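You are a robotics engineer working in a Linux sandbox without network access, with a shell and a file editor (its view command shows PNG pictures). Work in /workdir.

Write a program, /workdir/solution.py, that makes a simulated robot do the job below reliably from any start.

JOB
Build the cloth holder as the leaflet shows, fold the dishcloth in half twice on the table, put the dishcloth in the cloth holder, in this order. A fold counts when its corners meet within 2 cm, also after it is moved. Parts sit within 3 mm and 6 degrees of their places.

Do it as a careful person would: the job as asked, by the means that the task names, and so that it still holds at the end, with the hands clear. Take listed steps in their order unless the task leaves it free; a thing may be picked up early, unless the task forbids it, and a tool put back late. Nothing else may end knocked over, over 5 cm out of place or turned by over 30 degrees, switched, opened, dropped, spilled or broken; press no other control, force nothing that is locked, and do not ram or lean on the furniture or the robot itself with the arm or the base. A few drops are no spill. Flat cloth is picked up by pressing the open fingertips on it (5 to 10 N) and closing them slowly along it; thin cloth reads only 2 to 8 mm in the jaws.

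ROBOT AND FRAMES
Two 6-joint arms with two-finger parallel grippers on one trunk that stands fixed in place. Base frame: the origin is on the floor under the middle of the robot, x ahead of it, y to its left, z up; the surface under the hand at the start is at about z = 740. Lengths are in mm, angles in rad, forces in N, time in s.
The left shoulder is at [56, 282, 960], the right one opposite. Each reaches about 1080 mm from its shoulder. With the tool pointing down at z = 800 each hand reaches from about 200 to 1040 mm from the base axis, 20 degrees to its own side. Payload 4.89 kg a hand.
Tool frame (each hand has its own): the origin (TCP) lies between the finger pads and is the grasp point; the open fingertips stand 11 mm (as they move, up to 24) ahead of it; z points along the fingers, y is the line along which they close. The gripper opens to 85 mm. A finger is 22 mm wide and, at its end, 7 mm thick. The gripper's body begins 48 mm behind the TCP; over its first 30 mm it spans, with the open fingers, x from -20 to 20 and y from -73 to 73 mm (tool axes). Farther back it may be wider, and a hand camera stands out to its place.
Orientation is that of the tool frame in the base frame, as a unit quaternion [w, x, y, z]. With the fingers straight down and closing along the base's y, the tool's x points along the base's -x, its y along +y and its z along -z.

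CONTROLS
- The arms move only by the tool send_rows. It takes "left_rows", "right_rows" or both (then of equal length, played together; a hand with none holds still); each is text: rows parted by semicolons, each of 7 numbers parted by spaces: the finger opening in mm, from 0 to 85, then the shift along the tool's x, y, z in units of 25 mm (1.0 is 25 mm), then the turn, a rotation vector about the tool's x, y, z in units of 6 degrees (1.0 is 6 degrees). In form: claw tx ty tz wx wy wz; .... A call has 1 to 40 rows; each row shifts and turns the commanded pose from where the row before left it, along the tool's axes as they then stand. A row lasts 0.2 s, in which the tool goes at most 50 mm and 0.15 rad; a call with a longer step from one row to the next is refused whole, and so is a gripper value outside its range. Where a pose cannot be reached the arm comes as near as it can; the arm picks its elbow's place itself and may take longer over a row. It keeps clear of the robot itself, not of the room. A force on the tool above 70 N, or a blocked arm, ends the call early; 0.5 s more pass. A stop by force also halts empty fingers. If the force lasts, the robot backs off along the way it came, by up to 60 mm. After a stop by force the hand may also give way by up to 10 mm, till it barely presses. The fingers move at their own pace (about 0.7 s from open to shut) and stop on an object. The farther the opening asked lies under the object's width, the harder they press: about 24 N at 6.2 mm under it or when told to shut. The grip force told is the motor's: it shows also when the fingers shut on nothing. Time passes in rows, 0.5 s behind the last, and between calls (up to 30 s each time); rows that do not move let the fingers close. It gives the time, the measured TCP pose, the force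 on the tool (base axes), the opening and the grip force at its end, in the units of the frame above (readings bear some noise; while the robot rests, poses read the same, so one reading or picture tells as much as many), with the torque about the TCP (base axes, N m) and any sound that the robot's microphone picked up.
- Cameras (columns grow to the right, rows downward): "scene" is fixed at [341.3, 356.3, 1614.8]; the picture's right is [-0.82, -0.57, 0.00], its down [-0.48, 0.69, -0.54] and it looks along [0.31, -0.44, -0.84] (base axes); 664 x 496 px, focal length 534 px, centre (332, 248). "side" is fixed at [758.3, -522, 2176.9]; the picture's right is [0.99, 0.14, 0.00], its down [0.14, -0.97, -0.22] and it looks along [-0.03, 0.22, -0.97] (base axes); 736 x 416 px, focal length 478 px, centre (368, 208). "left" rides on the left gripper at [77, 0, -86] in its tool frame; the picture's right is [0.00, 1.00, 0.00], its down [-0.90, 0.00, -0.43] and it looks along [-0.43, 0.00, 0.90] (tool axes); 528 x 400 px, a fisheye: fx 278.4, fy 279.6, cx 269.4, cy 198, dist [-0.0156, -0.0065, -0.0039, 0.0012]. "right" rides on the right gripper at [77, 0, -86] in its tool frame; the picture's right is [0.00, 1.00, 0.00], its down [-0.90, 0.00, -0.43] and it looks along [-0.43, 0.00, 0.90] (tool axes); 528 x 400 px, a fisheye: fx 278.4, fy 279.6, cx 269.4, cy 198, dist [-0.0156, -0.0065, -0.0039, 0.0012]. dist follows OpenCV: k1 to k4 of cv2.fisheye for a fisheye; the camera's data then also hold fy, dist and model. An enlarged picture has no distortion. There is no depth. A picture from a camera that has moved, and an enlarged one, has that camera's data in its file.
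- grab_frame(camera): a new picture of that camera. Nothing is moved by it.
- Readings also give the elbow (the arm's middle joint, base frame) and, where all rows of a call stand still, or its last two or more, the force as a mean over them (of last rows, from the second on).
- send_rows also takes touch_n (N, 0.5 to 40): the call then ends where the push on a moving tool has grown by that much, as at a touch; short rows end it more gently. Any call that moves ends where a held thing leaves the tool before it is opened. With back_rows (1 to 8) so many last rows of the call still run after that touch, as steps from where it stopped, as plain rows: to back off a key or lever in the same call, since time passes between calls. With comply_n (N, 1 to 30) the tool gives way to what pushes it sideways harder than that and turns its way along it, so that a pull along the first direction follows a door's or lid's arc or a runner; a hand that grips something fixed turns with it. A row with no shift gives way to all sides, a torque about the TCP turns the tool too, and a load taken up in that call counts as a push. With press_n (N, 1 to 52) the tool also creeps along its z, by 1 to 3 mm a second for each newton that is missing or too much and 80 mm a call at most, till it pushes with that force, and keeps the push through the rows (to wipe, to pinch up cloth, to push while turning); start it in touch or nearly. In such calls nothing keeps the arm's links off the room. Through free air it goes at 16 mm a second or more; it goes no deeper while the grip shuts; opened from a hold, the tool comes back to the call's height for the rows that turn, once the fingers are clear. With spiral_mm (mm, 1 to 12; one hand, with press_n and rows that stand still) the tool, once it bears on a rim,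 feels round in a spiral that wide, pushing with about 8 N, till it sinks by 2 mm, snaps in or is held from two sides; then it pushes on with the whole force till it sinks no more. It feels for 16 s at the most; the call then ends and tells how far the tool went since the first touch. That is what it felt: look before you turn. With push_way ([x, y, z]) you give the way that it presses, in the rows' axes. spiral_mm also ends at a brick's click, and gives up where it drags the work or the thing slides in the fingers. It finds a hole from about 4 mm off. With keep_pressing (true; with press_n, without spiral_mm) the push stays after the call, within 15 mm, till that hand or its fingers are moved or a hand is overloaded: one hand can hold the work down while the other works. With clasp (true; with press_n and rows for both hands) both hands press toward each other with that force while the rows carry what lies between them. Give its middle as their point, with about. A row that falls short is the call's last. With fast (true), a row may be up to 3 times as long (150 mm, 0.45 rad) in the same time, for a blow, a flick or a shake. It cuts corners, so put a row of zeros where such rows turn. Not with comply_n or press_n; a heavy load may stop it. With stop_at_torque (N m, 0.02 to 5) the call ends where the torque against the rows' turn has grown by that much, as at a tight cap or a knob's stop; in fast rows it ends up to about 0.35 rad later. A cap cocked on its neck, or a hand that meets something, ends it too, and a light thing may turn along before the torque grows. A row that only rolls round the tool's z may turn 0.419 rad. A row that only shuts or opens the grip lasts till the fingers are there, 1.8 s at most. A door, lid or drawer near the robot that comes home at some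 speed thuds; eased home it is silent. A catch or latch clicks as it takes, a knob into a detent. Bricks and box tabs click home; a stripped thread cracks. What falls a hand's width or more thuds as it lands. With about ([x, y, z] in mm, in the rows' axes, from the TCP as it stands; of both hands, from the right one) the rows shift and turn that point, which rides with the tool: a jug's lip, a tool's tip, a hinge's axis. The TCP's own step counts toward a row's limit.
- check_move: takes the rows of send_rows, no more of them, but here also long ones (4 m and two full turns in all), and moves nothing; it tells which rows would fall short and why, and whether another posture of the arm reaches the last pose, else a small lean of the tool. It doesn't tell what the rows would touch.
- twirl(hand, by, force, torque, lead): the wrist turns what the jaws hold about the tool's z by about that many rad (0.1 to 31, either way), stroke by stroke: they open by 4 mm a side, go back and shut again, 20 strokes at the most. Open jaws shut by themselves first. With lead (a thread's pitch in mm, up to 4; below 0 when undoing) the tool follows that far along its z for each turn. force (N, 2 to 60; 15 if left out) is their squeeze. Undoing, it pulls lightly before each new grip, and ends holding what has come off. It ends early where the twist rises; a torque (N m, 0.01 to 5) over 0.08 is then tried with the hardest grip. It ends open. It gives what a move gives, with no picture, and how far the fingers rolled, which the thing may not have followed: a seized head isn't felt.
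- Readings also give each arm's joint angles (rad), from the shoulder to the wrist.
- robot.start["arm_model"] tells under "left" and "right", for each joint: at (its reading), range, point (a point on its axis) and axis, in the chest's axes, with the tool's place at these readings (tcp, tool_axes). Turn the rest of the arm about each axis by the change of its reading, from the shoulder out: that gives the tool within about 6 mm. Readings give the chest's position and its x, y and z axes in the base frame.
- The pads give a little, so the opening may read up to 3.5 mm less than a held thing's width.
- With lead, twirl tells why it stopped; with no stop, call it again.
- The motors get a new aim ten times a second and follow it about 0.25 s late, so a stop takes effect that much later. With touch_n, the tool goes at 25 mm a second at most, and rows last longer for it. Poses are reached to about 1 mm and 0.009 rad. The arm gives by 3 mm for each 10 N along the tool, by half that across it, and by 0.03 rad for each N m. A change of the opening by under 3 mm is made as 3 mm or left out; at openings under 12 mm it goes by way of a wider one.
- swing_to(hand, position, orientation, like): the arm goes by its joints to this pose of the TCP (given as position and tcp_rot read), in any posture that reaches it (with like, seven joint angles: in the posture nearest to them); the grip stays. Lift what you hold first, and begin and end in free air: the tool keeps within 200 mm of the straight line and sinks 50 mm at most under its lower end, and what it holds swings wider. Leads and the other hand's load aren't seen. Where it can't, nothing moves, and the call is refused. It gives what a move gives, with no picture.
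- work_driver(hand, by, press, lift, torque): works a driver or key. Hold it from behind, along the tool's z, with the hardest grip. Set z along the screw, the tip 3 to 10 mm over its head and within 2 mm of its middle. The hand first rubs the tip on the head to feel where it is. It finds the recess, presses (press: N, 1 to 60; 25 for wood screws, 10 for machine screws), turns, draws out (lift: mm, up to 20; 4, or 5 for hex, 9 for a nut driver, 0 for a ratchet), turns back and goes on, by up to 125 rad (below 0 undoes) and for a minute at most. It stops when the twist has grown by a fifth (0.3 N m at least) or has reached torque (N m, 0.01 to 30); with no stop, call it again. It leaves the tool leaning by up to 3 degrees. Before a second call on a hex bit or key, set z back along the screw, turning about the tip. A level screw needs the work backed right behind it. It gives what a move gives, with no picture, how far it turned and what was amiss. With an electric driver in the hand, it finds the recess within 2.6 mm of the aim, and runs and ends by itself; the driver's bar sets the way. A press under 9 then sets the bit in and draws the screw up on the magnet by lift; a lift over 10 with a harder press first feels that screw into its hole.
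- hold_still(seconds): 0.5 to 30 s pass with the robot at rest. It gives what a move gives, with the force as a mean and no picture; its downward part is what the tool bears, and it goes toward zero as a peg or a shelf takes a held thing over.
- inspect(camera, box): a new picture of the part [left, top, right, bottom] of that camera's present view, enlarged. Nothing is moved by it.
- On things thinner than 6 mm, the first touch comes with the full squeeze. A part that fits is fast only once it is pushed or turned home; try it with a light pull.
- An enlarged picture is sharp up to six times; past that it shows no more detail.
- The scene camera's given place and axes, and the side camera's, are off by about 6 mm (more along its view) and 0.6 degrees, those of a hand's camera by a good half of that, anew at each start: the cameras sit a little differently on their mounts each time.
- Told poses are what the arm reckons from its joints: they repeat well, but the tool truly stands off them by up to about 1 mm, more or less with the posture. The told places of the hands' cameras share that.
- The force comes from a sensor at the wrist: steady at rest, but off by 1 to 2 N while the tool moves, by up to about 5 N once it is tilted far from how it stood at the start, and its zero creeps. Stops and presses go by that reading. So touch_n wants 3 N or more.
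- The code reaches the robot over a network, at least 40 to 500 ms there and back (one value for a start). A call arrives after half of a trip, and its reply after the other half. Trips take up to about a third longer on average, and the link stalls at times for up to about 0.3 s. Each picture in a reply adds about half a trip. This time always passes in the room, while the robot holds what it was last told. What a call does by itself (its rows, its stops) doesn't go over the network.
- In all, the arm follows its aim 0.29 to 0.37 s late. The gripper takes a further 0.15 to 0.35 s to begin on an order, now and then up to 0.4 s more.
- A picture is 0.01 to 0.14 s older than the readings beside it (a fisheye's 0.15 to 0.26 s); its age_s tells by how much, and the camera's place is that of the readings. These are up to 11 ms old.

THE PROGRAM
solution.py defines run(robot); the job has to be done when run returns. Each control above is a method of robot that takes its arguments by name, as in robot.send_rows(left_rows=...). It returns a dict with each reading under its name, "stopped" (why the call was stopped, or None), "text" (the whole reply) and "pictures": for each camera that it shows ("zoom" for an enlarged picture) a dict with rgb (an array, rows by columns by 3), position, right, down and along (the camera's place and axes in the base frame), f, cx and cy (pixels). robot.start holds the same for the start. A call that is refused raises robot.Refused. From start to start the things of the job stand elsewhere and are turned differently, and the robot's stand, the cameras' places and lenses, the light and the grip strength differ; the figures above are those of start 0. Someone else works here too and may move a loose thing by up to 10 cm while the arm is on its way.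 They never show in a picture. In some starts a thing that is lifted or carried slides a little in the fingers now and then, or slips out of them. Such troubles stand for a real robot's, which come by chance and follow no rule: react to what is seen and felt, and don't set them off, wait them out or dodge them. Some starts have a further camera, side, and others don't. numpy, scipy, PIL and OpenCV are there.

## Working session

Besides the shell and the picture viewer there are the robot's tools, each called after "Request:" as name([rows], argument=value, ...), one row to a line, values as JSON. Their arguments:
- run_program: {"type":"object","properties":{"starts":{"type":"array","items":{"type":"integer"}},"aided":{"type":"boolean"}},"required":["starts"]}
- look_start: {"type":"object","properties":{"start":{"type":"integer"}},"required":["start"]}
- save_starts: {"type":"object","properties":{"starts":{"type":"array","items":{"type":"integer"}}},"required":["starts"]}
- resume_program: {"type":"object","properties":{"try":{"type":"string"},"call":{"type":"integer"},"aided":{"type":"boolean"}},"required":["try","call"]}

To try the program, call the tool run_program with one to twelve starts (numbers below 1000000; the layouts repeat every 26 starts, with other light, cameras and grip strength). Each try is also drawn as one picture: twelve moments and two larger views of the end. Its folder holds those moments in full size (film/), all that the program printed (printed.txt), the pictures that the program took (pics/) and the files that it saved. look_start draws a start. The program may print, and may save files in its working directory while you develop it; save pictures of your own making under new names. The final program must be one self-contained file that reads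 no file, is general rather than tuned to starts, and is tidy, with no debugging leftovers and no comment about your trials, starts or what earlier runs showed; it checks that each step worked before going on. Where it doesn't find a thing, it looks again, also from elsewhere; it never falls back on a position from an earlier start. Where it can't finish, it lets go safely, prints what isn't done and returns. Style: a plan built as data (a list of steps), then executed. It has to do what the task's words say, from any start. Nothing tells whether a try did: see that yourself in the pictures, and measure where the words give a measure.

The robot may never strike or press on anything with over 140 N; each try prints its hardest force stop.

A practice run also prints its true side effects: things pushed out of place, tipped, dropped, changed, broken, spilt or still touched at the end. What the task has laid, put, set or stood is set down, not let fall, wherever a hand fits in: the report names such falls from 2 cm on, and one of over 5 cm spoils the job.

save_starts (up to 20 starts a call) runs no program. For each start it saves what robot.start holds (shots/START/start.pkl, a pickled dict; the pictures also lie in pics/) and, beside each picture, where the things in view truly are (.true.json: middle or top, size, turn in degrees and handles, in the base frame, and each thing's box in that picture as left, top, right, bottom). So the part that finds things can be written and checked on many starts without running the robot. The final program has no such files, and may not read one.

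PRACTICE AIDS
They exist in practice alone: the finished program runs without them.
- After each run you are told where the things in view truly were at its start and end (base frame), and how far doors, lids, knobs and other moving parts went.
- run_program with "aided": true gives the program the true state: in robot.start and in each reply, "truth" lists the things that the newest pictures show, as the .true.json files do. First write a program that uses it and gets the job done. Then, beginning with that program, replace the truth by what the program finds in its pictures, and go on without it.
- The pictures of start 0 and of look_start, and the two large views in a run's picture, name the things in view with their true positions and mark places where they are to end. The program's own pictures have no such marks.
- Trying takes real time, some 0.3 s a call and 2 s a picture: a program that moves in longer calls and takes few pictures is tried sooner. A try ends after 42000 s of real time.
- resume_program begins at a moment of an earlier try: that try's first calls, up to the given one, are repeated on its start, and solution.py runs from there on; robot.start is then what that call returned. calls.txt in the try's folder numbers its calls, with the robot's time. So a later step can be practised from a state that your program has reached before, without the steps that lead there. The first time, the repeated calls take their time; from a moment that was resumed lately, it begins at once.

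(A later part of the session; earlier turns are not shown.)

```bash
cd /workdir && cat dev/src/a_core.py dev/src/z_plan.py
```

```text
"""Builds the cloth holder, folds the dishcloth in half twice and lays it in the holder.

Everything is found with the two hand cameras. Lengths are in mm and angles in rad, in the base frame.
"""
import cv2
import numpy as np
from scipy import ndimage
from scipy.optimize import least_squares
from scipy.spatial.transform import Rotation

HANDS = ('left', 'right')
UP = np.array([0.0, 0.0, 1.0])
TABLE = 740.0
TRAVEL = TABLE + 150        # TCP height at which an empty hand clears the parts
WRIST_TO_TCP = 242.0
WRIST_REACH = 892.0         # safe distance of the wrist from the arm's first joint
FINGER_LINE = 0.06          # slope of the camera ray below which the fingers hide the view
SIGHT = 0.12                # angle from the tool's z to the middle of the free view


class Trouble(Exception):
    """A step went wrong; another attempt may mend it."""


# ---------------------------------------------------------------- geometry

def turn(rotvec):
    return Rotation.from_rotvec(rotvec).as_matrix()


def heading(angle):
    return np.array([np.cos(angle), np.sin(angle), 0.0])


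def bearing(vector):
    return np.arctan2(vector[1], vector[0])


def unit(vector):
    return vector / np.linalg.norm(vector, axis=-1, keepdims=True)


def at_height(point, z):
    return np.array([point[0], point[1], z])


def flat_distance(a, b):
    return np.hypot(a[0] - b[0], a[1] - b[1])


def wrap(angle, period=2 * np.pi):
    return (angle + period / 2) % period - period / 2


def pointing_down(yaw=0.0, lean=0.0, toward=0.0):
    """Tool axes with the fingers down, turned by yaw, their tips then leant toward a bearing."""
    return turn(lean * heading(toward - np.pi / 2)) @ turn(yaw * UP) @ np.diag([-1.0, 1.0, -1.0])


def tip_ahead(opening):
    """How far the fingertips stand ahead of the TCP."""
    return np.interp(opening, [0, 14, 36, 50, 70, 85], [24, 23.6, 21, 18.5, 15, 11])


def by_tips(tips, axes, opening=0):
    """The pose of the TCP that puts the fingertips at a place."""
    return tips - tip_ahead(opening) * axes[:, 2], axes


# ---------------------------------------------------------------- pictures

class View:
    """A picture with its camera; mount is the shift and turn by which the camera sits off its told pose."""

    def __init__(self, picture, mount, white=128):
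        self.lens = picture
        self.rgb = np.float32(np.asarray(picture['rgb']) / white * 128)
        self.told = np.array(picture['position'], float)
        self.axes = np.column_stack([picture['right'], picture['down'], picture['along']])
        self.mount = mount

    @property
    def eye(self):
        return self.told + self.axes @ self.mount[:3]

    def local(self, points, mount=None):
        mount = self.mount if mount is None else mount
        return ((points - self.told) @ self.axes - mount[:3]) @ turn(mount[3:])

    def in_line(self, point, others):
        """Tells whether the line of sight through a point passes close by one of some others."""
        return any(np.linalg.norm(np.cross(unit(point - self.eye), other - self.eye)) < 25 for other in others)

    def pixels(self, local):
        x, y, z = np.moveaxis(local, -1, 0)
        lens = self.lens
        if lens.get('model') == 'fisheye':
            radius = np.hypot(x, y) + 1e-9
            angle = np.minimum(np.arctan2(radius, z), 1.5)
            scale = angle * np.polyval([*lens['dist'][::-1], 1], angle ** 2) / radius
        else:
            scale = 1 / np.maximum(z, 1e-3)
        return lens['cx'] + lens['f'] * x * scale, lens['cy'] + lens.get('fy', lens['f']) * y * scale

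    def sample(self, points, past_fingers=False):
        """The colours at a grid of points in the room, and which of these points are in free view."""
        local = self.local(points)
        u, v = self.pixels(local)
        height, width = self.rgb.shape[:2]
        seen = (u > 1) & (u < width - 2) & (v > 1) & (v < height - 2)
        seen &= local[..., 2] > 0.55 * np.linalg.norm(local, axis=-1)
        if not past_fingers:
            seen &= local[..., 1] < FINGER_LINE * local[..., 2]
        return cv2.remap(self.rgb, np.float32(u - 0.5), np.float32(v - 0.5), cv2.INTER_LINEAR), seen


# ---------------------------------------------------------------- the robot

class Arms:
    """Moves the hands through poses of the base frame and takes pictures with their cameras."""

    def __init__(self, robot):
        self.robot = robot
        self.reading = robot.start
        self.claw = {hand: 85.0 for hand in HANDS}
        self.pinning = None
        self.mount = {hand: np.zeros(6) for hand in HANDS}
        self.white = {hand: 128 for hand in HANDS}
        self.first_view, self.camera, self.shoulder = {}, {}, {}
        for hand in HANDS:
            view = self.first_view[hand] = View(robot.start['pictures'][hand], self.mount[hand])
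            position, axes = self.pose(hand)
            self.camera[hand] = axes.T @ (view.told - position), axes.T @ view.axes
            self.shoulder[hand] = np.add(robot.start['chest position'], robot.start['arm_model'][hand]['point'][0])

    def pose(self, hand):
        w, x, y, z = self.reading[hand + '_tcp_rot']
        return np.array(self.reading[hand + '_position'], float), Rotation.from_quat([x, y, z, w]).as_matrix()

    def position(self, hand):
        return self.pose(hand)[0]

    def width(self, hand):
        return self.reading[hand + '_width']

    def force(self, hand):
        return np.array(self.reading[hand + '_wrist_force'])

    def slack(self, hand, position, axes):
        """How much reach the arm has to spare at a pose."""
        return WRIST_REACH - np.linalg.norm(position - WRIST_TO_TCP * axes[:, 2] - self.shoulder[hand])

    def rows(self, hand, track):
        position, axes = self.pose(hand)
        rows = []
        for next_position, next_axes, claw in track:
            shift = axes.T @ (next_position - position) / 25
            twist = Rotation.from_matrix(axes.T @ next_axes).as_rotvec() / np.radians(6)
            rows.append(' '.join('%.5f' % value for value in (claw, *shift, *twist)))
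            position, axes = next_position, next_axes
        return ';'.join(rows)

    def play(self, tracks, **options):
        """Plays (position, axes, opening) rows for one hand or both; tells whether they ran unstopped."""
        for first in range(0, max(map(len, tracks.values())), 40):
            parts = {hand: track[first:first + 40] for hand, track in tracks.items()}
            rows = {hand + '_rows': self.rows(hand, part) for hand, part in parts.items()}
            self.reading = self.robot.send_rows(**rows, **options)
            self.claw.update({hand: part[-1][2] for hand, part in parts.items()})
            if self.reading['stopped']:
                return False
        return True

    def tracks(self, ways, step, claw=None):
        """Rows that lead each hand straight from one (position, axes) of its way to the next."""
        here = {hand: self.pose(hand) for hand in ways}
        tracks = {hand: [] for hand in ways}
        for goals in zip(*ways.values()):
            legs = {hand: (goal[0] - here[hand][0], Rotation.from_matrix(here[hand][1].T @ goal[1]).as_rotvec())
                    for hand, goal in zip(ways, goals)}
            count = 1 + int(max(max(np.linalg.norm(shift) / step, np.linalg.norm(twist) / 0.14)
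                                for shift, twist in legs.values()))
            for hand, (shift, twist) in legs.items():
                opening = self.claw[hand] if claw is None else claw
                tracks[hand] += [(here[hand][0] + t * shift, here[hand][1] @ turn(t * twist), opening)
                                 for t in np.arange(1, count + 1) / count]
            here = dict(zip(ways, goals))
        return tracks

    def follow(self, ways, step=45, claw=None):
        """Leads the hands along their ways through free air and makes sure that they arrive."""
        for _ in range(2):
            if not self.play(self.tracks(ways, step, claw)):
                raise Trouble('a move was %s' % self.reading['stopped'])
            miss = max(np.linalg.norm(self.position(hand) - way[-1][0]) for hand, way in ways.items())
            if miss < 4:
                return
            if miss > 20:
                break
            ways = {hand: way[-1:] for hand, way in ways.items()}
        raise Trouble('a hand did not reach its place')

    def move(self, hand, position, axes=None, **options):
        self.follow({hand: [(position, self.pose(hand)[1] if axes is None else axes)]}, **options)

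    def way_over(self, hand, position, axes, height=TRAVEL):
        """A way that rises to a height, crosses and sinks; the wrist turns by way of its rest position."""
        here, here_axes = self.pose(hand)
        start = at_height(here, max(here[2], height))
        end = at_height(position, max(position[2], height))
        yaws = [wrap(bearing(a[:, 1] + np.cross(a[:, 0], UP)) - np.pi / 2) for a in (here_axes, axes)]
        if abs(yaws[1] - yaws[0]) > 2.5:
            halfway = pointing_down(np.mean(yaws))
        else:
            halfway = here_axes @ turn(Rotation.from_matrix(here_axes.T @ axes).as_rotvec() / 2)
        return [(start, here_axes), ((start + end) / 2, halfway), (end, axes), (position, axes)]

    def park(self, *hands):
        """Takes hands out to their own sides, clear of the work and of the other arm."""
        places = {hand: self.shoulder[hand] * (1, 1.65, 1) + (370, 0, 0) for hand in hands}
        ways = {hand: self.way_over(hand, place, pointing_down()) for hand, place in places.items()
                if flat_distance(self.position(hand), place) > 30}
        if ways:
            self.follow(ways)

    def travel(self, hand, position, axes, height=TRAVEL, **options):
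        """Takes one hand over the table to a pose, after the other has made room if it is in the way."""
        other = HANDS[hand == 'left']
        outward = np.sign(self.shoulder[other][1])
        if (self.position(other)[1] - position[1]) * outward < 330 and other != self.pinning:
            self.park(other)
        self.follow({hand: self.way_over(hand, position, axes, height)}, **options)

    def lower(self, hand, goal, axes=None, force=5, step=3):
        """Feels its way down to a position; tells whether it came to bear on something."""
        way = {hand: [(goal, self.pose(hand)[1] if axes is None else axes)]}
        unloaded = self.force(hand)
        for _ in range(3):
            arrived = self.play(self.tracks(way, step), touch_n=force)
            bearing_on = np.linalg.norm(self.force(hand) - unloaded) > (3 if arrived else 1.5)
            if arrived or bearing_on:
                return bearing_on
        return True

    def rise(self, hand):
        """Lifts an open hand off whatever it bears on; if the arm gets no farther, the hand turns upright."""
        position, axes = self.pose(hand)
        for goal_axes in (axes, axes, turn(np.cross(UP, axes[:, 2])) @ axes):
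            if self.position(hand)[2] < TRAVEL - 5:
                self.play(self.tracks({hand: [(at_height(position, TRAVEL), goal_axes)]}, 20))

    def grip(self, hands, openings, **options):
        return self.play({hand: [(*self.pose(hand), opening) for opening in openings] for hand in hands}, **options)

    def snap(self, hand, target=None, radius=None):
        """The whole picture of a hand's camera, or an enlarged one of a target."""
        if target is None:
            return View(self.robot.grab_frame(camera=hand)['pictures'][hand], self.mount[hand], self.white[hand])
        position, axes = self.pose(hand)
        place, camera_axes = self.camera[hand]
        whole = self.first_view[hand]
        local = ((target - position) @ axes - place) @ camera_axes
        size = np.array(whole.rgb.shape[1::-1])
        middle = np.clip(whole.pixels(local), 20, size - 20)
        half = whole.lens['f'] * np.arctan(radius / np.linalg.norm(local))
        box = [int(value) for value in (*np.maximum(middle - half, 0), *np.minimum(middle + half, size))]
        return View(self.robot.inspect(camera=hand, box=box)['pictures']['zoom'], self.mount[hand], self.white[hand])

    def viewpoint(self, hand, target, distance, yaw=0.0, slant=0.0):
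        """A pose that puts the target in the middle of the free view, as steep as the arm's reach allows."""
        sight = np.array([-np.sin(SIGHT), 0, np.cos(SIGHT)])
        outward = bearing(target - self.shoulder[hand])
        for lean in np.arange(0, 0.9, 0.05):
            axes = turn(lean * heading(outward - np.pi / 2)) @ pointing_down(yaw, slant, yaw)
            position = target - axes @ (self.camera[hand][0] + distance * sight)
            if self.slack(hand, position, axes) > 10:
                break
        return position, axes

    def look(self, hand, target, radius, distance, yaw=0.0, slant=0.0):
        self.travel(hand, *self.viewpoint(hand, target, distance, yaw, slant))
        return self.snap(hand, target, radius) if radius else self.snap(hand)


# ---------------------------------------------------------------- the plan

def stand_clear(bench):
    bench.arms.park(*HANDS)


PLAN = [
    ('find the things', survey),
    ('slide the base clear of the dishcloth', make_room),
    ('calibrate the left camera', calibrate, 'left'),
    ('calibrate the right camera', calibrate, 'right'),
    ('set the back left post', fit_post, (1, 1)),
    ('set the front left post', fit_post, (-1, 1)),
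    ('set the back right post', fit_post, (1, -1)),
    ('set the front right post', fit_post, (-1, -1)),
    ('put on the left rail', fit_rail, (0, 1)),
    ('put on the right rail', fit_rail, (0, -1)),
    ('put on the back rail', fit_rail, (1, 0)),
    ('fold the dishcloth in half', first_fold),
    ('turn its end to the front', turn_cloth, -np.pi / 2),
    ('fold it in half again', second_fold),
    ('turn its corners to the front right', turn_cloth, -3 * np.pi / 4),
    ('lay it into the holder', stow_cloth),
    ('take the hands clear', stand_clear),
]
ATTEMPTS = 8


def let_go(bench):
    """Sets down whatever a hand still holds, opens it and lifts it clear."""
    arms = bench.arms
    bench.posts, bench.rails = [], []
    for hand in HANDS:
        if arms.claw[hand] == 0:
            bench.lost.insert(0, arms.position(hand))
            if arms.width(hand) > 1.5:
                arms.lower(hand, at_height(arms.position(hand), TABLE + 25), step=5)
            arms.grip([hand], [40])
        arms.rise(hand)
    unpin_cloth(bench)


def carry_out(bench, name, action, *arguments):
    for _ in range(ATTEMPTS):
        try:
            action(bench, *arguments)
            return True
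        except (Trouble, ValueError, bench.arms.robot.Refused) as trouble:
            print('%s: %s' % (name, trouble))
        try:
            let_go(bench)
        except (Trouble, ValueError, bench.arms.robot.Refused) as trouble:
            print('letting go: %s' % trouble)
    return False


def run(robot):
    bench = Bench(robot)
    for index, step in enumerate(PLAN):
        if not carry_out(bench, *step):
            print('Not done: ' + '; '.join(name for name, *_ in PLAN[index:]))
            return
```

```bash
cd /workdir && cat dev/src/b_vision.py
```

```text
# ---------------------------------------------------------------- the parts

BASE_HALF = 120.0
FLOOR = TABLE + 14          # the top of the holder's base
SOCKET = 104.0              # from the base's middle lines to its sockets
SOCKET_DEPTH = 14.0
POST_LENGTH = 68.0
POST_THICK = 40.0           # length of a post's thick end, on which the rails rest
BAR = 14.0                  # width and height of a rail, and a post's diameter
BOARD = TABLE + 10          # the top of the board that the parts come on
CLOTH_TOP = TABLE + 5
CLOTH_LEVELS = (CLOTH_TOP, TABLE + 14, TABLE + 25)      # of the top layer, by the number of folds
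CLOTH_SIDE = 305.0
HEM = 5.0

LIGHT = (0.33, 0.33, 0.33)
TEAL = (-1.0, 0.5, 0.5)
STRIPE = (0.0, -1.0, 0.7)
ANY = (0.0, 0.0, 0.0)


def arc(middle, radius, tint, count, start=0.0, sweep=2 * np.pi):
    """Edge points along a level circle; each row holds a place, its normal and the tint that falls along it."""
    angles = start + sweep * (np.arange(count) + 0.5) / count
    normals = np.column_stack([np.cos(angles), np.sin(angles), 0 * angles])
    return np.hstack([middle + abs(radius) * normals, np.sign(radius) * normals, np.tile(tint, (count, 1))])


def segment(start, end, normal, tint, count):
    return np.hstack([np.linspace(start, end, count), np.tile([*normal, *tint], (count, 1))])


def base_edges(eye):
    """The stripes and socket rims; the origin is the middle of the floor and x points to the back side."""
    edges = []
    for out, along in ((heading(a), heading(a + np.pi / 2)) for a in (-np.pi / 2, 0, np.pi / 2)):
        for sign in (-1, 1):
            side, end = (SOCKET + 6 * sign) * out, SOCKET * out + 86 * sign * along
            edges.append(segment(side - 80 * along, side + 80 * along, sign * out, STRIPE, 20))
            edges.append(segment(end - 3 * out, end + 3 * out, sign * along, STRIPE, 3))
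    for x, y in ((1, 1), (1, -1), (-1, 1), (-1, -1)):
        edges += [arc((SOCKET * x, SOCKET * y, SOCKET_DEPTH), radius, LIGHT, 12) for radius in (11.2, -8.45)]
    return np.vstack(edges)


def rail_edges(eye):
    """A rail's outline as seen from the eye; the origin is the middle of its top and x runs along it."""
    edges = []
    for sign in (-1, 1):
        edges.append(segment((-90, 7 * sign, -1), (90, 7 * sign, -1), (0, sign, 0), TEAL, 24))
        edges.append(arc((SOCKET * sign, 0, -0.2), 10.5, TEAL, 20, np.arccos(sign) - 2.2, 4.4))
    edges = np.vstack(edges)
    facing = np.sum((eye - edges[:, :3]) * edges[:, 3:6], axis=1) > 0
    edges[facing, 2] = -BAR - edges[facing, 2]
    return np.vstack([edges] + [arc((SOCKET * sign, 0, 0), -6.2, LIGHT, 10) for sign in (-1, 1)])


def post_edges(eye):
    """A post's outline as seen from the eye; the origin is its thick end and z runs along it."""
    front = bearing(eye)
    edges = []
    for side in (heading(front + np.pi / 2), heading(front - np.pi / 2)):
        edges.append(segment(4.5 * side + 46 * UP, 4.5 * side + 65 * UP, side, ANY, 5))
        edges.append(segment(7 * side + 14 * UP, 7 * side + 38 * UP, side, ANY, 4))
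    edges.append(arc(POST_LENGTH * UP, 3.0, LIGHT, 14))
    edges.append(arc(POST_THICK * UP, 6.8, LIGHT, 16, front - 2.2, 4.4))
    return np.vstack(edges)


class Part:
    """A rigid part's pose; play is how far a fit may shift and turn it along and about its own axes."""

    def __init__(self, edges, position, axes, play):
        self.edges, self.position, self.axes, self.play = edges, np.array(position, float), axes, np.array(play)
        self.support = 0.0

    def at(self, x, y=0.0, z=0.0):
        return self.position + self.axes @ (x, y, z)

    @property
    def yaw(self):
        return bearing(self.axes[:, 0])

    def nudged(self, change):
        change = change * self.play
        return self.position + self.axes @ change[:3], self.axes @ turn(change[3:])


def base_part(position, yaw):
    return Part(base_edges, at_height(position, FLOOR), turn(yaw * UP), (20, 20, 0, 0, 0, 0.2))


def rail_part(position, axes):
    return Part(rail_edges, position, axes, (20, 20, 8, 0.05, 0.1, 0.2))


def post_part(position, height_play=0):
    return Part(post_edges, position, np.eye(3), (20, 20, height_play, 0, 0, 0))


# ---------------------------------------------------------------- fitting parts to edges

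def falls(profiles, tints):
    """How steeply each colour profile loses its tint or, without a tint, changes at all."""
    slopes = -np.gradient(cv2.GaussianBlur(profiles, (9, 1), 1.5), axis=1)
    return np.where(tints.any(axis=1)[:, None], np.einsum('nkc,nc->nk', slopes, tints),
                    np.linalg.norm(slopes, axis=2) / np.sqrt(3))


class Trace:
    """The edges that one view shows near a part's outline."""

    def __init__(self, part, view, reach):
        edges = part.edges((view.eye - part.position) @ part.axes)
        points, normals = part.position + edges[:, :3] @ part.axes.T, edges[:, 3:6] @ part.axes.T
        offsets = np.linspace(-reach, reach, 31)
        profiles, seen = view.sample(points[:, None] + normals[:, None] * offsets[:, None])
        slopes = falls(profiles, edges[:, 6:])
        peaks = slopes.argmax(axis=1)
        crest = np.maximum(slopes - 0.5 * slopes.max(axis=1, keepdims=True), 1e-9)
        close = np.abs(np.arange(31) - peaks[:, None]) <= 6
        found = points + normals * np.average(np.tile(offsets, (len(edges), 1)), 1, crest * close)[:, None]
        contrast = np.sum(slopes * close, axis=1)
        keep = seen.all(axis=1) & (contrast > 6) & (peaks > 1) & (peaks < 29)
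        self.view, self.model, self.in_view = view, edges[keep, :3], seen.all(axis=1).sum()
        self.weights = np.sqrt(np.minimum(contrast[keep] / 30, 1))
        tangents = np.cross(part.axes[:, 2], normals)
        self.planes = unit(np.cross(view.local(found), view.local(found + tangents)))[keep]

    def misses(self, position, axes, mount=None):
        """By how many mm the outline misses the traced edges with the part at a pose."""
        return np.sum(self.view.local(position + self.model @ axes.T, mount) * self.planes, axis=1)


def fit(parts, views, reaches=(5, 3, 2), mount=None):
    """Moves parts onto the edges in the views; given a camera's mount, it corrects that as well."""
    mount_play = np.array([3, 3, 4, 0.006, 0.006, 0.006])
    for reach in reaches:
        traces = [[Trace(part, view, reach) for view in views] for part in parts]

        def misses(values):
            values = values.reshape(-1, 6)
            errors = np.concatenate([
                trace.misses(*part.nudged(change), values[-1] * mount_play if trace.view.mount is mount else None)
                * trace.weights for part, change, own in zip(parts, values, traces) for trace in own])
            tolerance = reach / 8
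            return np.append(errors / (1 + (errors / tolerance) ** 2) ** 0.35, 0.3 * values)

        start = np.append(np.zeros(6 * len(parts)), [] if mount is None else mount / mount_play)
        best = least_squares(misses, start, max_nfev=30).x.reshape(-1, 6)
        if mount is not None:
            mount[:] = best[-1] * mount_play
        for part, change, own in zip(parts, best, traces):
            part.position, part.axes = part.nudged(change)
            hits = sum(np.sum(np.abs(trace.misses(part.position, part.axes)) < 0.6) for trace in own)
            part.support = hits / max(sum(trace.in_view for trace in own), 30)


def best_fit(guesses, views):
    for guess in guesses:
        fit([guess], views, (7, 4, 2.5))
    return max(guesses, key=lambda guess: guess.support)


# ---------------------------------------------------------------- finding things by their colours

class Map:
    """What some views show of a level plane, on a grid whose rows run along x and columns along y."""

    def __init__(self, views, middle, half, grain):
        self.grain = grain
        self.corner = np.array(middle) - (*np.broadcast_to(half, 2), 0)
        rows, columns = np.indices(np.int32(2 * np.broadcast_to(half, 2) / grain))
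        self.points = self.place(rows, columns)
        self.rgb, self.seen = np.zeros(self.points.shape, np.float32), np.zeros(rows.shape, bool)
        nearest = np.full(rows.shape, np.inf)
        for view in views:
            rgb, seen = view.sample(self.points)
            distance = np.linalg.norm(self.points - view.eye, axis=2)
            use = seen & (distance < nearest)
            self.rgb[use], self.seen[use], nearest[use] = rgb[use], True, distance[use]
        logs = np.log(cv2.GaussianBlur(self.rgb, (0, 0), 0.6) + 12)
        red, yellow = logs[..., 0] - logs[..., 1], logs[..., 1] - logs[..., 2]
        self.dark = self.rgb.max(axis=2) < 40
        self.cloth = (red > 0.3) & (yellow > 0.65)
        self.wood = (red > 0.06) & (red < 0.32) & (yellow > 0.14) & (yellow < 0.5)
        self.stripe = (red > 0.09) & (red < 0.4) & (yellow < 0.7 * red)
        self.rail = red < -0.3
        self.slate = (abs(red + 0.13) < 0.08) & (abs(yellow + 0.14) < 0.08)
        self.grey = (abs(red) < 0.2) & (abs(yellow) < 0.3)
        self.table = (abs(red) < 0.06) & (abs(yellow) < 0.08) & ~self.dark

    def place(self, row, column):
        return self.corner + self.grain * np.stack([row, column, 0 * row], axis=-1)

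    def matches(self, image, pattern, size, angles):
        """For each cell, the best match of a pattern(along, across) with an image(angle), and that angle."""
        x, y = self.grain * (np.indices((2 * int(size / self.grain) + 1,) * 2) - int(size / self.grain))
        scores = np.array([cv2.filter2D(np.float32(image(a)), -1, np.float32(pattern(
            x * np.cos(a) + y * np.sin(a), y * np.cos(a) - x * np.sin(a))), borderType=cv2.BORDER_CONSTANT)
            for a in angles]) * self.grain ** 2
        return scores.max(axis=0), angles[scores.argmax(axis=0)]


def best_cell(scores):
    return np.unravel_index(scores.argmax(), scores.shape)


def largest_patch(mask):
    count, labels, stats, _ = cv2.connectedComponentsWithStats(np.uint8(mask))
    return labels == 1 + stats[1:, cv2.CC_STAT_AREA].argmax() if count > 1 else mask


def grown(mask, cells):
    return cv2.dilate(np.uint8(mask), np.ones((2 * cells + 1,) * 2)) > 0


def shrunk(mask, cells):
    return cv2.erode(np.uint8(mask), np.ones((2 * cells + 1,) * 2), borderValue=0) > 0


def wide_map(views):
    return Map(views, (750, 0, CLOTH_TOP), (450, 900), 4)


def spot_cloth(views):
    """The middle of as much of the cloth as the views show."""
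    top = wide_map(views)
    cloth = largest_patch(top.cloth)
    return top.points[cloth].mean(axis=0) if cloth.sum() * top.grain ** 2 > 70 ** 2 else None


def spot_board(views, table_edge):
    top = wide_map(views)
    board = largest_patch((top.slate | top.rail) & (top.points[..., 0] > table_edge + 15))
    return top.points[board].mean(axis=0) if board.sum() * top.grain ** 2 > 120 ** 2 else None


def table_white(view):
    """The colour that a view gives to the bare table round the cloth."""
    top = wide_map([view])
    cloth = largest_patch(top.cloth)
    colours = top.rgb[grown(cloth, 12) & ~grown(cloth, 4) & top.seen]
    greys = colours[np.ptp(np.log(colours + 12), axis=1) < 0.4]
    if len(greys) < 50:
        raise Trouble('the table round the cloth is not in view')
    return np.median(greys[greys[:, 2] >= np.median(greys[:, 2])], axis=0)


def find_base(views, middle, half):
    top = Map(views, at_height(middle, FLOOR), half, 3)
    evidence = np.where(top.wood | top.stripe, 1, np.where(top.cloth | top.rail | top.dark, 0, -1))
    scores, angles = top.matches(lambda _: evidence, lambda u, v: np.maximum(abs(u), abs(v)) < BASE_HALF,
                                 175, np.radians(np.arange(-45, 45, 1.5)))
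    cell = best_cell(scores)
    if scores[cell] < BASE_HALF ** 2:
        return None
    near = Map(views, top.points[cell], 180, 1.5)

    def bare_front(yaw):
        u, v, _ = np.moveaxis((near.points - top.points[cell]) @ turn(yaw * UP), -1, 0)
        band = (abs(u + SOCKET) < 9) & (abs(v) < 80)
        return near.wood[band].mean() - 2 * near.stripe[band].mean() + 0.1 * np.cos(yaw)

    yaw = max(angles[cell] + np.arange(-1, 3) * np.pi / 2, key=bare_front)
    base = best_fit([base_part(top.points[cell] + turn(yaw * UP) @ (x, y, 0), yaw)
                     for x, y in ((0, 0), (9, 0), (-9, 0), (0, 9), (0, -9))], views)
    return base if base.support > 0.2 else None


def find_rails(views, middle, half):
    top = Map(views, middle, half, 2)
    left_over, rails = top.rail.copy(), []
    for _ in range(3):
        scores, angles = top.matches(lambda _: left_over, lambda u, v: (abs(u) < 114) * np.clip(8 - abs(v), 0, 2) / 2,
                                     118, np.radians(np.arange(-90, 90, 2)))
        cell = best_cell(cv2.GaussianBlur(scores, (0, 0), 1))
        if scores[cell] < 110 * BAR:
            break
        rail = rail_part(top.points[cell], turn(angles[cell] * UP))
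        local = (top.points - rail.position) @ rail.axes
        left_over &= (abs(local[..., 0]) > 122) | (abs(local[..., 1]) > 10)
        rails.append(rail)
    return rails


def peaks(scores, least, spacing, count):
    """The cells of the highest local maxima of a score."""
    cells = np.argwhere((scores >= cv2.dilate(scores, np.ones((spacing, spacing)))) & (scores > least))
    return sorted(map(tuple, cells), key=lambda cell: -scores[cell])[:count]


def find_standing_posts(views, middle, half):
    """Posts that stand on the level of a point, the clearest first."""
    top = Map(views, middle, half, 1.5)
    edges = post_edges(heading(0))
    scores, counts = np.zeros(top.seen.shape), np.zeros(top.seen.shape)
    for view in views:
        front = unit((view.eye - top.points) * (1, 1, 0) + 1e-6)
        frames = np.stack([front, np.cross(UP, front), np.broadcast_to(UP, front.shape)], axis=-1)
        for edge in edges:
            (inside, seen), (outside, _) = (view.sample(top.points + frames @ (edge[:3] + side * edge[3:6]))
                                            for side in (-1.1, 1.1))
            step = inside - outside
            contrast = step @ edge[6:] if edge[6:].any() else np.abs(step).mean(axis=2)
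            scores += seen * np.tanh(contrast / 15)
            counts += seen
    scores /= np.maximum(counts, 0.7 * len(views) * len(edges))
    posts = [post_part(top.points[cell], 8) for cell in peaks(scores, 0.45, 15, 8)]
    for post in posts:
        fit([post], views, (2.5, 2))
    return sorted((post for post in posts if post.support > 0.5), key=lambda post: -post.support)


def find_lying_posts(views, middle, half):
    """The middles and bearings of posts that lie near a point; each is a grey gleam between dark flanks."""
    top = Map(views, at_height(middle, TABLE + 14), half, 1.5)
    shine = np.log(cv2.GaussianBlur(top.rgb.min(axis=2), (0, 0), 0.7) + 12)

    def gleam(angle):
        across = heading(angle + np.pi / 2)[:2] / top.grain
        flanks = [ndimage.shift(shine, side * across, order=1) for side in (-6, 6)]
        return np.clip(4 * (shine - np.maximum(*flanks)), 0, 1) * top.grey

    def pattern(u, v):
        return np.clip(2.5 - abs(v), 0, 1) * ((abs(u) < 32) - 1.5 * (abs(abs(u) - 47) < 8)) / 256

    scores, angles = top.matches(gleam, pattern, 56, np.radians(np.arange(-90, 90, 4)))
    scores = cv2.GaussianBlur(scores, (0, 0), 0.8) * shrunk(top.seen, 24)
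    return [(top.points[cell], angles[cell]) for cell in peaks(scores, 0.58, 25, 6)]


def find_post_on_cloth(view, middle):
    """The thick end of a post that lies in the midst of the cloth, and the bearing from there to its thin end."""
    top = Map([view], at_height(middle, CLOTH_TOP + BAR / 2), 55, 0.5)
    points = top.points[largest_patch(top.seen & ~top.cloth)]
    if not 400 < len(points) * top.grain ** 2 < 1200:
        return None
    centre = points.mean(axis=0)
    along = np.linalg.svd(points - centre, full_matrices=False)[2][0]
    run = (points - centre) @ along
    to_middle = along * (run.max() + run.min()) / 2
    return centre + to_middle - unit(to_middle) * POST_LENGTH / 2, bearing(to_middle)


def find_table_edge(views, behind):
    """The x of the table's front edge before a point on the table."""
    top = Map(views, at_height(behind - (150, 0, 0), TABLE), (150, 200), 1)
    share = top.table.sum(axis=1) / np.maximum(top.seen.sum(axis=1), 50)
    in_view = top.seen.sum(axis=1) > 100
    rise = np.convolve(share, np.repeat([1, -1], 8) / 8, 'same') * (np.convolve(in_view, np.ones(17), 'same') > 16)
    return top.points[rise.argmax(), 0, 0] if rise.max() > 0.3 else None


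class Sheet:
    """The top layer of the cloth; each side runs from a corner to the next, and the hems face its open side."""

    ORDER = ((-1, 1), (-1, -1), (1, -1), (1, 1))      # near left, near right, far right, far left

    def __init__(self, outline, hemmed):
        self.outline = outline
        self.open_side = bearing((outline - outline.mean(axis=0))[hemmed].sum(axis=0))
        yaw = wrap(np.radians(cv2.minAreaRect(np.float32(outline[:, :2]))[2]), np.pi / 2)
        self.corners = np.array([self.corner(turn(yaw * UP) * (x, y, 1)) for x, y in self.ORDER])
        self.middle = self.corners.mean(axis=0)
        self.yaw = bearing(self.corners[0] - self.corners[1]) - np.pi / 2
        self.sides = flat_distance(self.corners.T, np.roll(self.corners, -1, axis=0).T)

    def corner(self, outward):
        """Where the outer sides of the hem meet, at the corner that lies along two outward axes."""
        local = self.outline @ outward
        rough = local[np.argmax(local[:, 0] + local[:, 1])]
        back = rough - local
        lines = []
        for axis in (0, 1):
            run, depth = back[:, 1 - axis], back[:, axis]
            use = (run > 5) & (run < 40) & (abs(depth) < 0.7 * run)
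            lines.append(np.polyfit(run[use], depth[use] - HEM, 1) if use.sum() > 8 else (0, -HEM))
        meeting = np.linalg.solve([[1, -lines[0][0]], [-lines[1][0], 1]], [lines[0][1], lines[1][1]])
        return outward @ (rough - (*meeting, 0))


def find_cloth(views, middle, half):
    """The cloth's top layer at the level of a point, if all of it is in view."""
    top = Map(views, middle, half, 1)
    mask = cv2.morphologyEx(np.uint8(top.cloth), cv2.MORPH_OPEN, np.ones((5, 5)))
    outline = max(cv2.findContours(mask, cv2.RETR_EXTERNAL, cv2.CHAIN_APPROX_NONE)[0],
                  key=cv2.contourArea, default=None)
    if outline is None or cv2.contourArea(outline) < 80 ** 2:
        return None
    columns, rows = outline[:, 0].T
    if not shrunk(top.seen, 2)[rows, columns].all():
        return None
    darkest = cv2.erode(cv2.GaussianBlur(top.rgb[..., 0], (0, 0), 1), np.ones((11, 11)))
    return Sheet(top.points[rows, columns], darkest[rows, columns] < 0.25 * np.median(top.rgb[top.cloth, 0]))
```

```bash
cd /workdir && cat dev/src/c_bench.py; cat dev/mk.sh dev/nobuild.py dev/tap.py dev/hook.py dev/ed.py
```

```text
# ---------------------------------------------------------------- what is known of the table

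class Bench:
    """The robot together with what it has last seen of the things on the table."""

    def __init__(self, robot):
        self.arms = Arms(robot)
        self.edge = None        # x of the table's front edge
        self.cloth = None       # the cloth's top layer
        self.folds = 0
        self.board = None       # the middle of the board that the parts come on
        self.base = None
        self.home = None        # where the base is to stand
        self.posts = []         # loose standing posts
        self.rails = []         # loose rails
        self.filled = set()     # the sockets that have got their posts
        self.railed = set()     # the sides that have got their rails
        self.lost = []          # where parts went missing, the latest first

    def nearer_hand(self, point):
        return min(HANDS, key=lambda hand: flat_distance(self.arms.shoulder[hand], point))

    def reaches(self, hand, point):
        return self.arms.slack(hand, at_height(point, TABLE + 130), pointing_down()) > 0

    def taker(self, point):
        """The hand that is to take something at a point: the left one if it reaches there."""
        for hand in HANDS:
            if self.reaches(hand, point):
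                return hand
        raise Trouble('a part is out of reach')

    def socket(self, corner):
        return self.base.at(SOCKET * corner[0], SOCKET * corner[1])

    def search(self, finder, first_places, distance, name):
        """Looks at the likeliest places and then all over the work area until the finder finds something."""
        sweep = [at_height((self.edge + x, self.cloth.middle[1] + y), TABLE)
                 for x in (130, 300) for y in (-250, 0, 250, -500, 500)]
        for place in [place for place in first_places if place is not None] + sweep:
            place = at_height(place, BOARD)
            view = self.arms.look(self.nearer_hand(place), place, 0.48 * distance, distance)
            found = finder(view, place)
            if found:
                return found
        raise Trouble('no %s was found' % name)


def survey(bench):
    """Finds the cloth, the table's edge, the holder's base and the board from high above."""
    arms = bench.arms
    seen_at = spot_cloth(arms.first_view.values())
    for x, y in ((650, 0), (850, 0), (500, 0), (650, -200), (650, 200), (750, 0)):
        middle = np.array([x, y, CLOTH_TOP]) if seen_at is None else seen_at
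        arms.follow({hand: arms.way_over(hand, *arms.viewpoint(hand, middle + (0, aside, 0), 560), TABLE + 320)
                     for hand, aside in zip(HANDS, (170, -280))})
        pictures = {hand: arms.snap(hand).lens for hand in HANDS}
        seen_at = spot_cloth([View(pictures[hand], arms.mount[hand]) for hand in HANDS])
        if seen_at is not None and flat_distance(seen_at, middle) < 30:
            break
    else:
        raise Trouble('the dishcloth was not found')
    arms.white = {hand: table_white(View(pictures[hand], arms.mount[hand])) for hand in HANDS}
    views = [View(pictures[hand], arms.mount[hand], arms.white[hand]) for hand in HANDS]
    bench.cloth = find_cloth(views[:1], seen_at, 260)
    bench.edge = find_table_edge(views, seen_at)
    if bench.cloth is None or bench.edge is None:
        raise Trouble('the outline of the dishcloth or the edge of the table was not seen')
    bench.board, bench.home = spot_board(views, bench.edge), base_goal(bench)
    bench.base = find_base(views[:1], seen_at + (0, 250, 0), (350, 400)) or find_base(views, seen_at, (350, 800))
    if bench.base is None:
        bench.base = bench.search(lambda view, place: find_base([view], place, 350), [], 500, 'base')


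def locate_base(bench):
    """Looks at the base from above, searches for it if it is gone, and returns the view."""
    for _ in range(3):
        expected = bench.base.position
        view = bench.arms.look('left', expected, 190, 380)
        bench.base = (find_base([view], expected, 280) or
                      bench.search(lambda view, place: find_base([view], place, 350), [expected], 500, 'base'))
        if flat_distance(bench.base.position, expected) < 45:
            return view
    raise Trouble('the base does not stay in view')


def calibrate(bench, hand):
    """Works out how a hand's camera really sits, from three views of the base."""
    if hand == 'left':
        locate_base(bench)
    base = base_part(bench.base.position, bench.base.yaw)
    views = [bench.arms.look(hand, base.position, 170, distance, yaw, slant)
             for distance, yaw, slant in ((260, -1.3, 0.15), (360, 0, 0), (260, 1.3, 0.15))]
    fit([base], views, (8, 5, 3, 2), bench.arms.mount[hand])
    if base.support < 0.45:
        bench.arms.mount[hand][:] = 0
        make_room(bench)
        raise Trouble('the views of the base do not agree')


# ---------------------------------------------------------------- making room

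CORNERS = ((1, 1), (-1, 1), (1, -1), (-1, -1))      # along the base's axes: back or front, left or right
RELAY = (-1, -1)            # the socket that both hands reach
FOLDING_ROOM = 50.0         # between the cloth and the holder
NEAREST_HOME = 610.0        # the least x of the holder at which a slanting hand can back out of it


def base_goal(bench):
    """Where the base is square to the table, clear of the cloth and within reach of both hands."""
    cloth_side = np.percentile(bench.cloth.outline[:, 1], 90) + HEM
    return base_part((max(bench.edge + BASE_HALF + 35, NEAREST_HOME), cloth_side + FOLDING_ROOM + BASE_HALF), 0)


def base_gap(bench, points):
    """How far points are from the base; below zero where they lie over it."""
    return np.abs(((points - bench.base.position) @ bench.base.axes)[..., :2]).max(axis=-1) - BASE_HALF


def pin_cloth(bench):
    """Holds the cloth down with the right hand beside the place where it touches the base, if it does."""
    arms, cloth = bench.arms, bench.cloth
    touching = cloth.outline[base_gap(bench, cloth.outline) < HEM + 12]
    if arms.pinning or not len(touching):
        return
    spots = np.linspace(touching.mean(axis=0), 2 * cloth.middle - touching.mean(axis=0), 60)
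    spot = spots[np.argmax(np.minimum(base_gap(bench, spots), 62))]
    arms.travel('right', at_height(spot, TABLE + 45), pointing_down(np.pi / 2), claw=85)
    arms.lower('right', at_height(spot, TABLE + 5))
    if arms.position('right')[2] > FLOOR + tip_ahead(85) - 3:
        raise Trouble('something lies where the dishcloth is to be held')
    arms.grip(['right'], [85] * 4, press_n=25, keep_pressing=True)
    arms.pinning = 'right'


def unpin_cloth(bench):
    if bench.arms.pinning:
        bench.arms.pinning = None
        bench.arms.rise('right')
        locate_cloth(bench)


def drag_base(bench, corner, goal):
    """Takes the base by a socket and slides it toward a pose."""
    arms, yaw = bench.arms, wrap(bench.base.yaw, np.pi / 2)
    swing = np.clip(wrap(goal.yaw - bench.base.yaw), -0.8, 0.8)
    start = bench.socket(corner) + 26.5 * UP
    end = goal.at(SOCKET * corner[0], SOCKET * corner[1], 26.5)
    arms.travel('left', start + 65 * UP, pointing_down(yaw), claw=52)
    if arms.lower('left', start, step=5):
        raise Trouble('something is in the way at the socket')
    arms.grip(['left'], [35, 0])
    if abs(arms.width('left') - 22) < 4 and arms.play(arms.tracks({'left': [(end, pointing_down(yaw + swing))]}, 8)):
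        bench.base = goal
    arms.grip(['left'], [52])


def slide_base(bench, goal, tolerance=14):
    for _ in range(8):
        locate_base(bench)
        shifts = {corner: flat_distance(goal.at(SOCKET * corner[0], SOCKET * corner[1]), bench.socket(corner))
                  for corner in CORNERS}
        if max(shifts.values()) < tolerance:
            return unpin_cloth(bench)
        pin_cloth(bench)
        free = [corner for corner in CORNERS if bench.reaches('left', bench.socket(corner))
                and not (bench.arms.pinning and bench.socket(corner)[1] < bench.base.position[1] + 20)]
        if not free:
            raise Trouble('no socket is free to take the base by')
        drag_base(bench, max(free, key=shifts.get), goal)
    raise Trouble('the base does not come to its place')


def make_room(bench):
    """Slides the base to its place; if the cloth hangs on to it, the base is pulled farther aside first."""
    slide_base(bench, bench.home)
    if base_gap(bench, bench.cloth.outline).min() < HEM + 8:
        slide_base(bench, base_part(bench.home.at(0, 30), 0))
        raise Trouble('the dishcloth hung on to the base')


def locate_cloth(bench):
    """Looks from above at the cloth's top layer and at the table's edge before it."""
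    middle, level, distance = bench.cloth.middle, CLOTH_LEVELS[bench.folds], (440, 440, 300)[bench.folds]
    for extra in (0, 100, 100, 100):
        view = bench.arms.look('right', at_height(middle, level), 0.48 * (distance + extra), distance + extra)
        sheet = find_cloth([view], at_height(middle, level), 280)
        if sheet:
            bench.cloth = sheet
            edge = find_table_edge([view], np.array([bench.edge + 25, sheet.middle[1], TABLE]))
            if edge is not None and abs(edge - bench.edge) < 15:
                bench.edge = edge
            return
        middle, = bench.search(lambda view, place: [spot for spot in [spot_cloth([view])] if spot is not None],
                               [middle], 560, 'dishcloth')
    raise Trouble('the outline of the dishcloth was not seen')
#!/bin/sh
cd /workdir
if [ "$1" = final ]; then cat dev/src/*.py > solution.py; else cat dev/src/*.py dev/tap.py dev/hook.py "$@" > solution.py; fi
python3 -m pyflakes solution.py 2>/dev/null; python3 -c "compile(open('solution.py').read(),'s','exec')"; wc -l solution.py

PLAN[:]=[s for s in PLAN if s[1] not in (fit_post,fit_rail)]


# ---- dev-only logging
import pickle as _pk, time as _tm
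np.set_printoptions(precision=1, suppress=True, linewidth=200)
class Tap:
    def __init__(s, robot):
        s._r=robot; s.start=robot.start; s.Refused=robot.Refused; s._f=open('log.pkl','wb'); s.n=0; s.truth=robot.start.get('truth'); s.tag=''; s._t=_tm.time()
        s._put('start',{},robot.start)
    def _put(s,name,k,o):
        d={a:b for a,b in o.items() if a!='pictures'}
        d['pictures']={c:{a:b for a,b in p.items() if a!='rgb'} for c,p in (o.get('pictures') or {}).items()}
        _pk.dump(dict(n=s.n,name=name,args=k,reply=d,tag=s.tag,wall=_tm.time()-s._t),s._f); s._f.flush()
    def note(s,tag,data):
        _pk.dump(dict(n=s.n,name='note',tag=tag,data=data),s._f); s._f.flush()
    def true(s,name): return [t for t in (s.truth or []) if t['name']==name and 'centre' in t]
    def __getattr__(s,name):
        f=getattr(s._r,name)
        def g(**k):
            o=f(**k); s.n+=1; s._put(name,k,o)
            if o.get('truth'): s.truth=o['truth']
            return o
        return g

_run=run; _carry=carry_out; _fit=fit; _T=None
def carry_out(bench,name,*a):
    _T.tag=name
    r=bench.arms.robot; bench.arms.robot=None; fv=bench.arms.first_view
    try: _T.note('state',_pk.dumps(_plain(bench)))
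    finally: bench.arms.robot=r
    return _carry(bench,name,*a)
def _plain(b):
    a=b.arms
    return dict(edge=b.edge,board=b.board,base=b.base and (b.base.position,b.base.yaw),home=b.home and (b.home.position,b.home.yaw),cloth=b.cloth and b.cloth.outline,open=b.cloth and b.cloth.open_side,mount=a.mount,white=a.white,claw=a.claw,filled=b.filled,railed=b.railed,camera=a.camera,shoulder=a.shoulder,
        extra={k:v for k,v in vars(b).items() if k in('corners','stack','folds','hem_yaw')})
def fit(parts,views,*a,**k):
    before=[p.position.copy() for p in parts]
    _fit(parts,views,*a,**k)
    import sys
    for p,b in zip(parts,before): _T.note('fit',dict(by=sys._getframe(1).f_code.co_name,kind=p.edges.__name__,pos=p.position,axes=p.axes,sup=p.support,moved=p.position-b))
def run(robot):
    global _T
    _T=Tap(robot); _run(_T); _T.tag='end'; _T.hold_still(seconds=0.5); print('wall',round(_tm.time()-_T._t))
_find_cloth=find_cloth
def find_cloth(views,middle,half):
    s=_find_cloth(views,middle,half)
    _T.note('cloth',dict(corners=s and s.corners,open=s and s.open_side,middle=middle,mount=views[0].mount.copy(),folds=None))
    return s
def sub(f,a,b,n=1):
    f=f if '/' in f else __import__('glob').glob('/workdir/dev/src/'+f+'*')[0]
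    s=open(f).read(); assert s.count(a)>=1,(f,a); assert n==0 or s.count(a)==1,('many',f,a); open(f,'w').write(s.replace(a,b))
```

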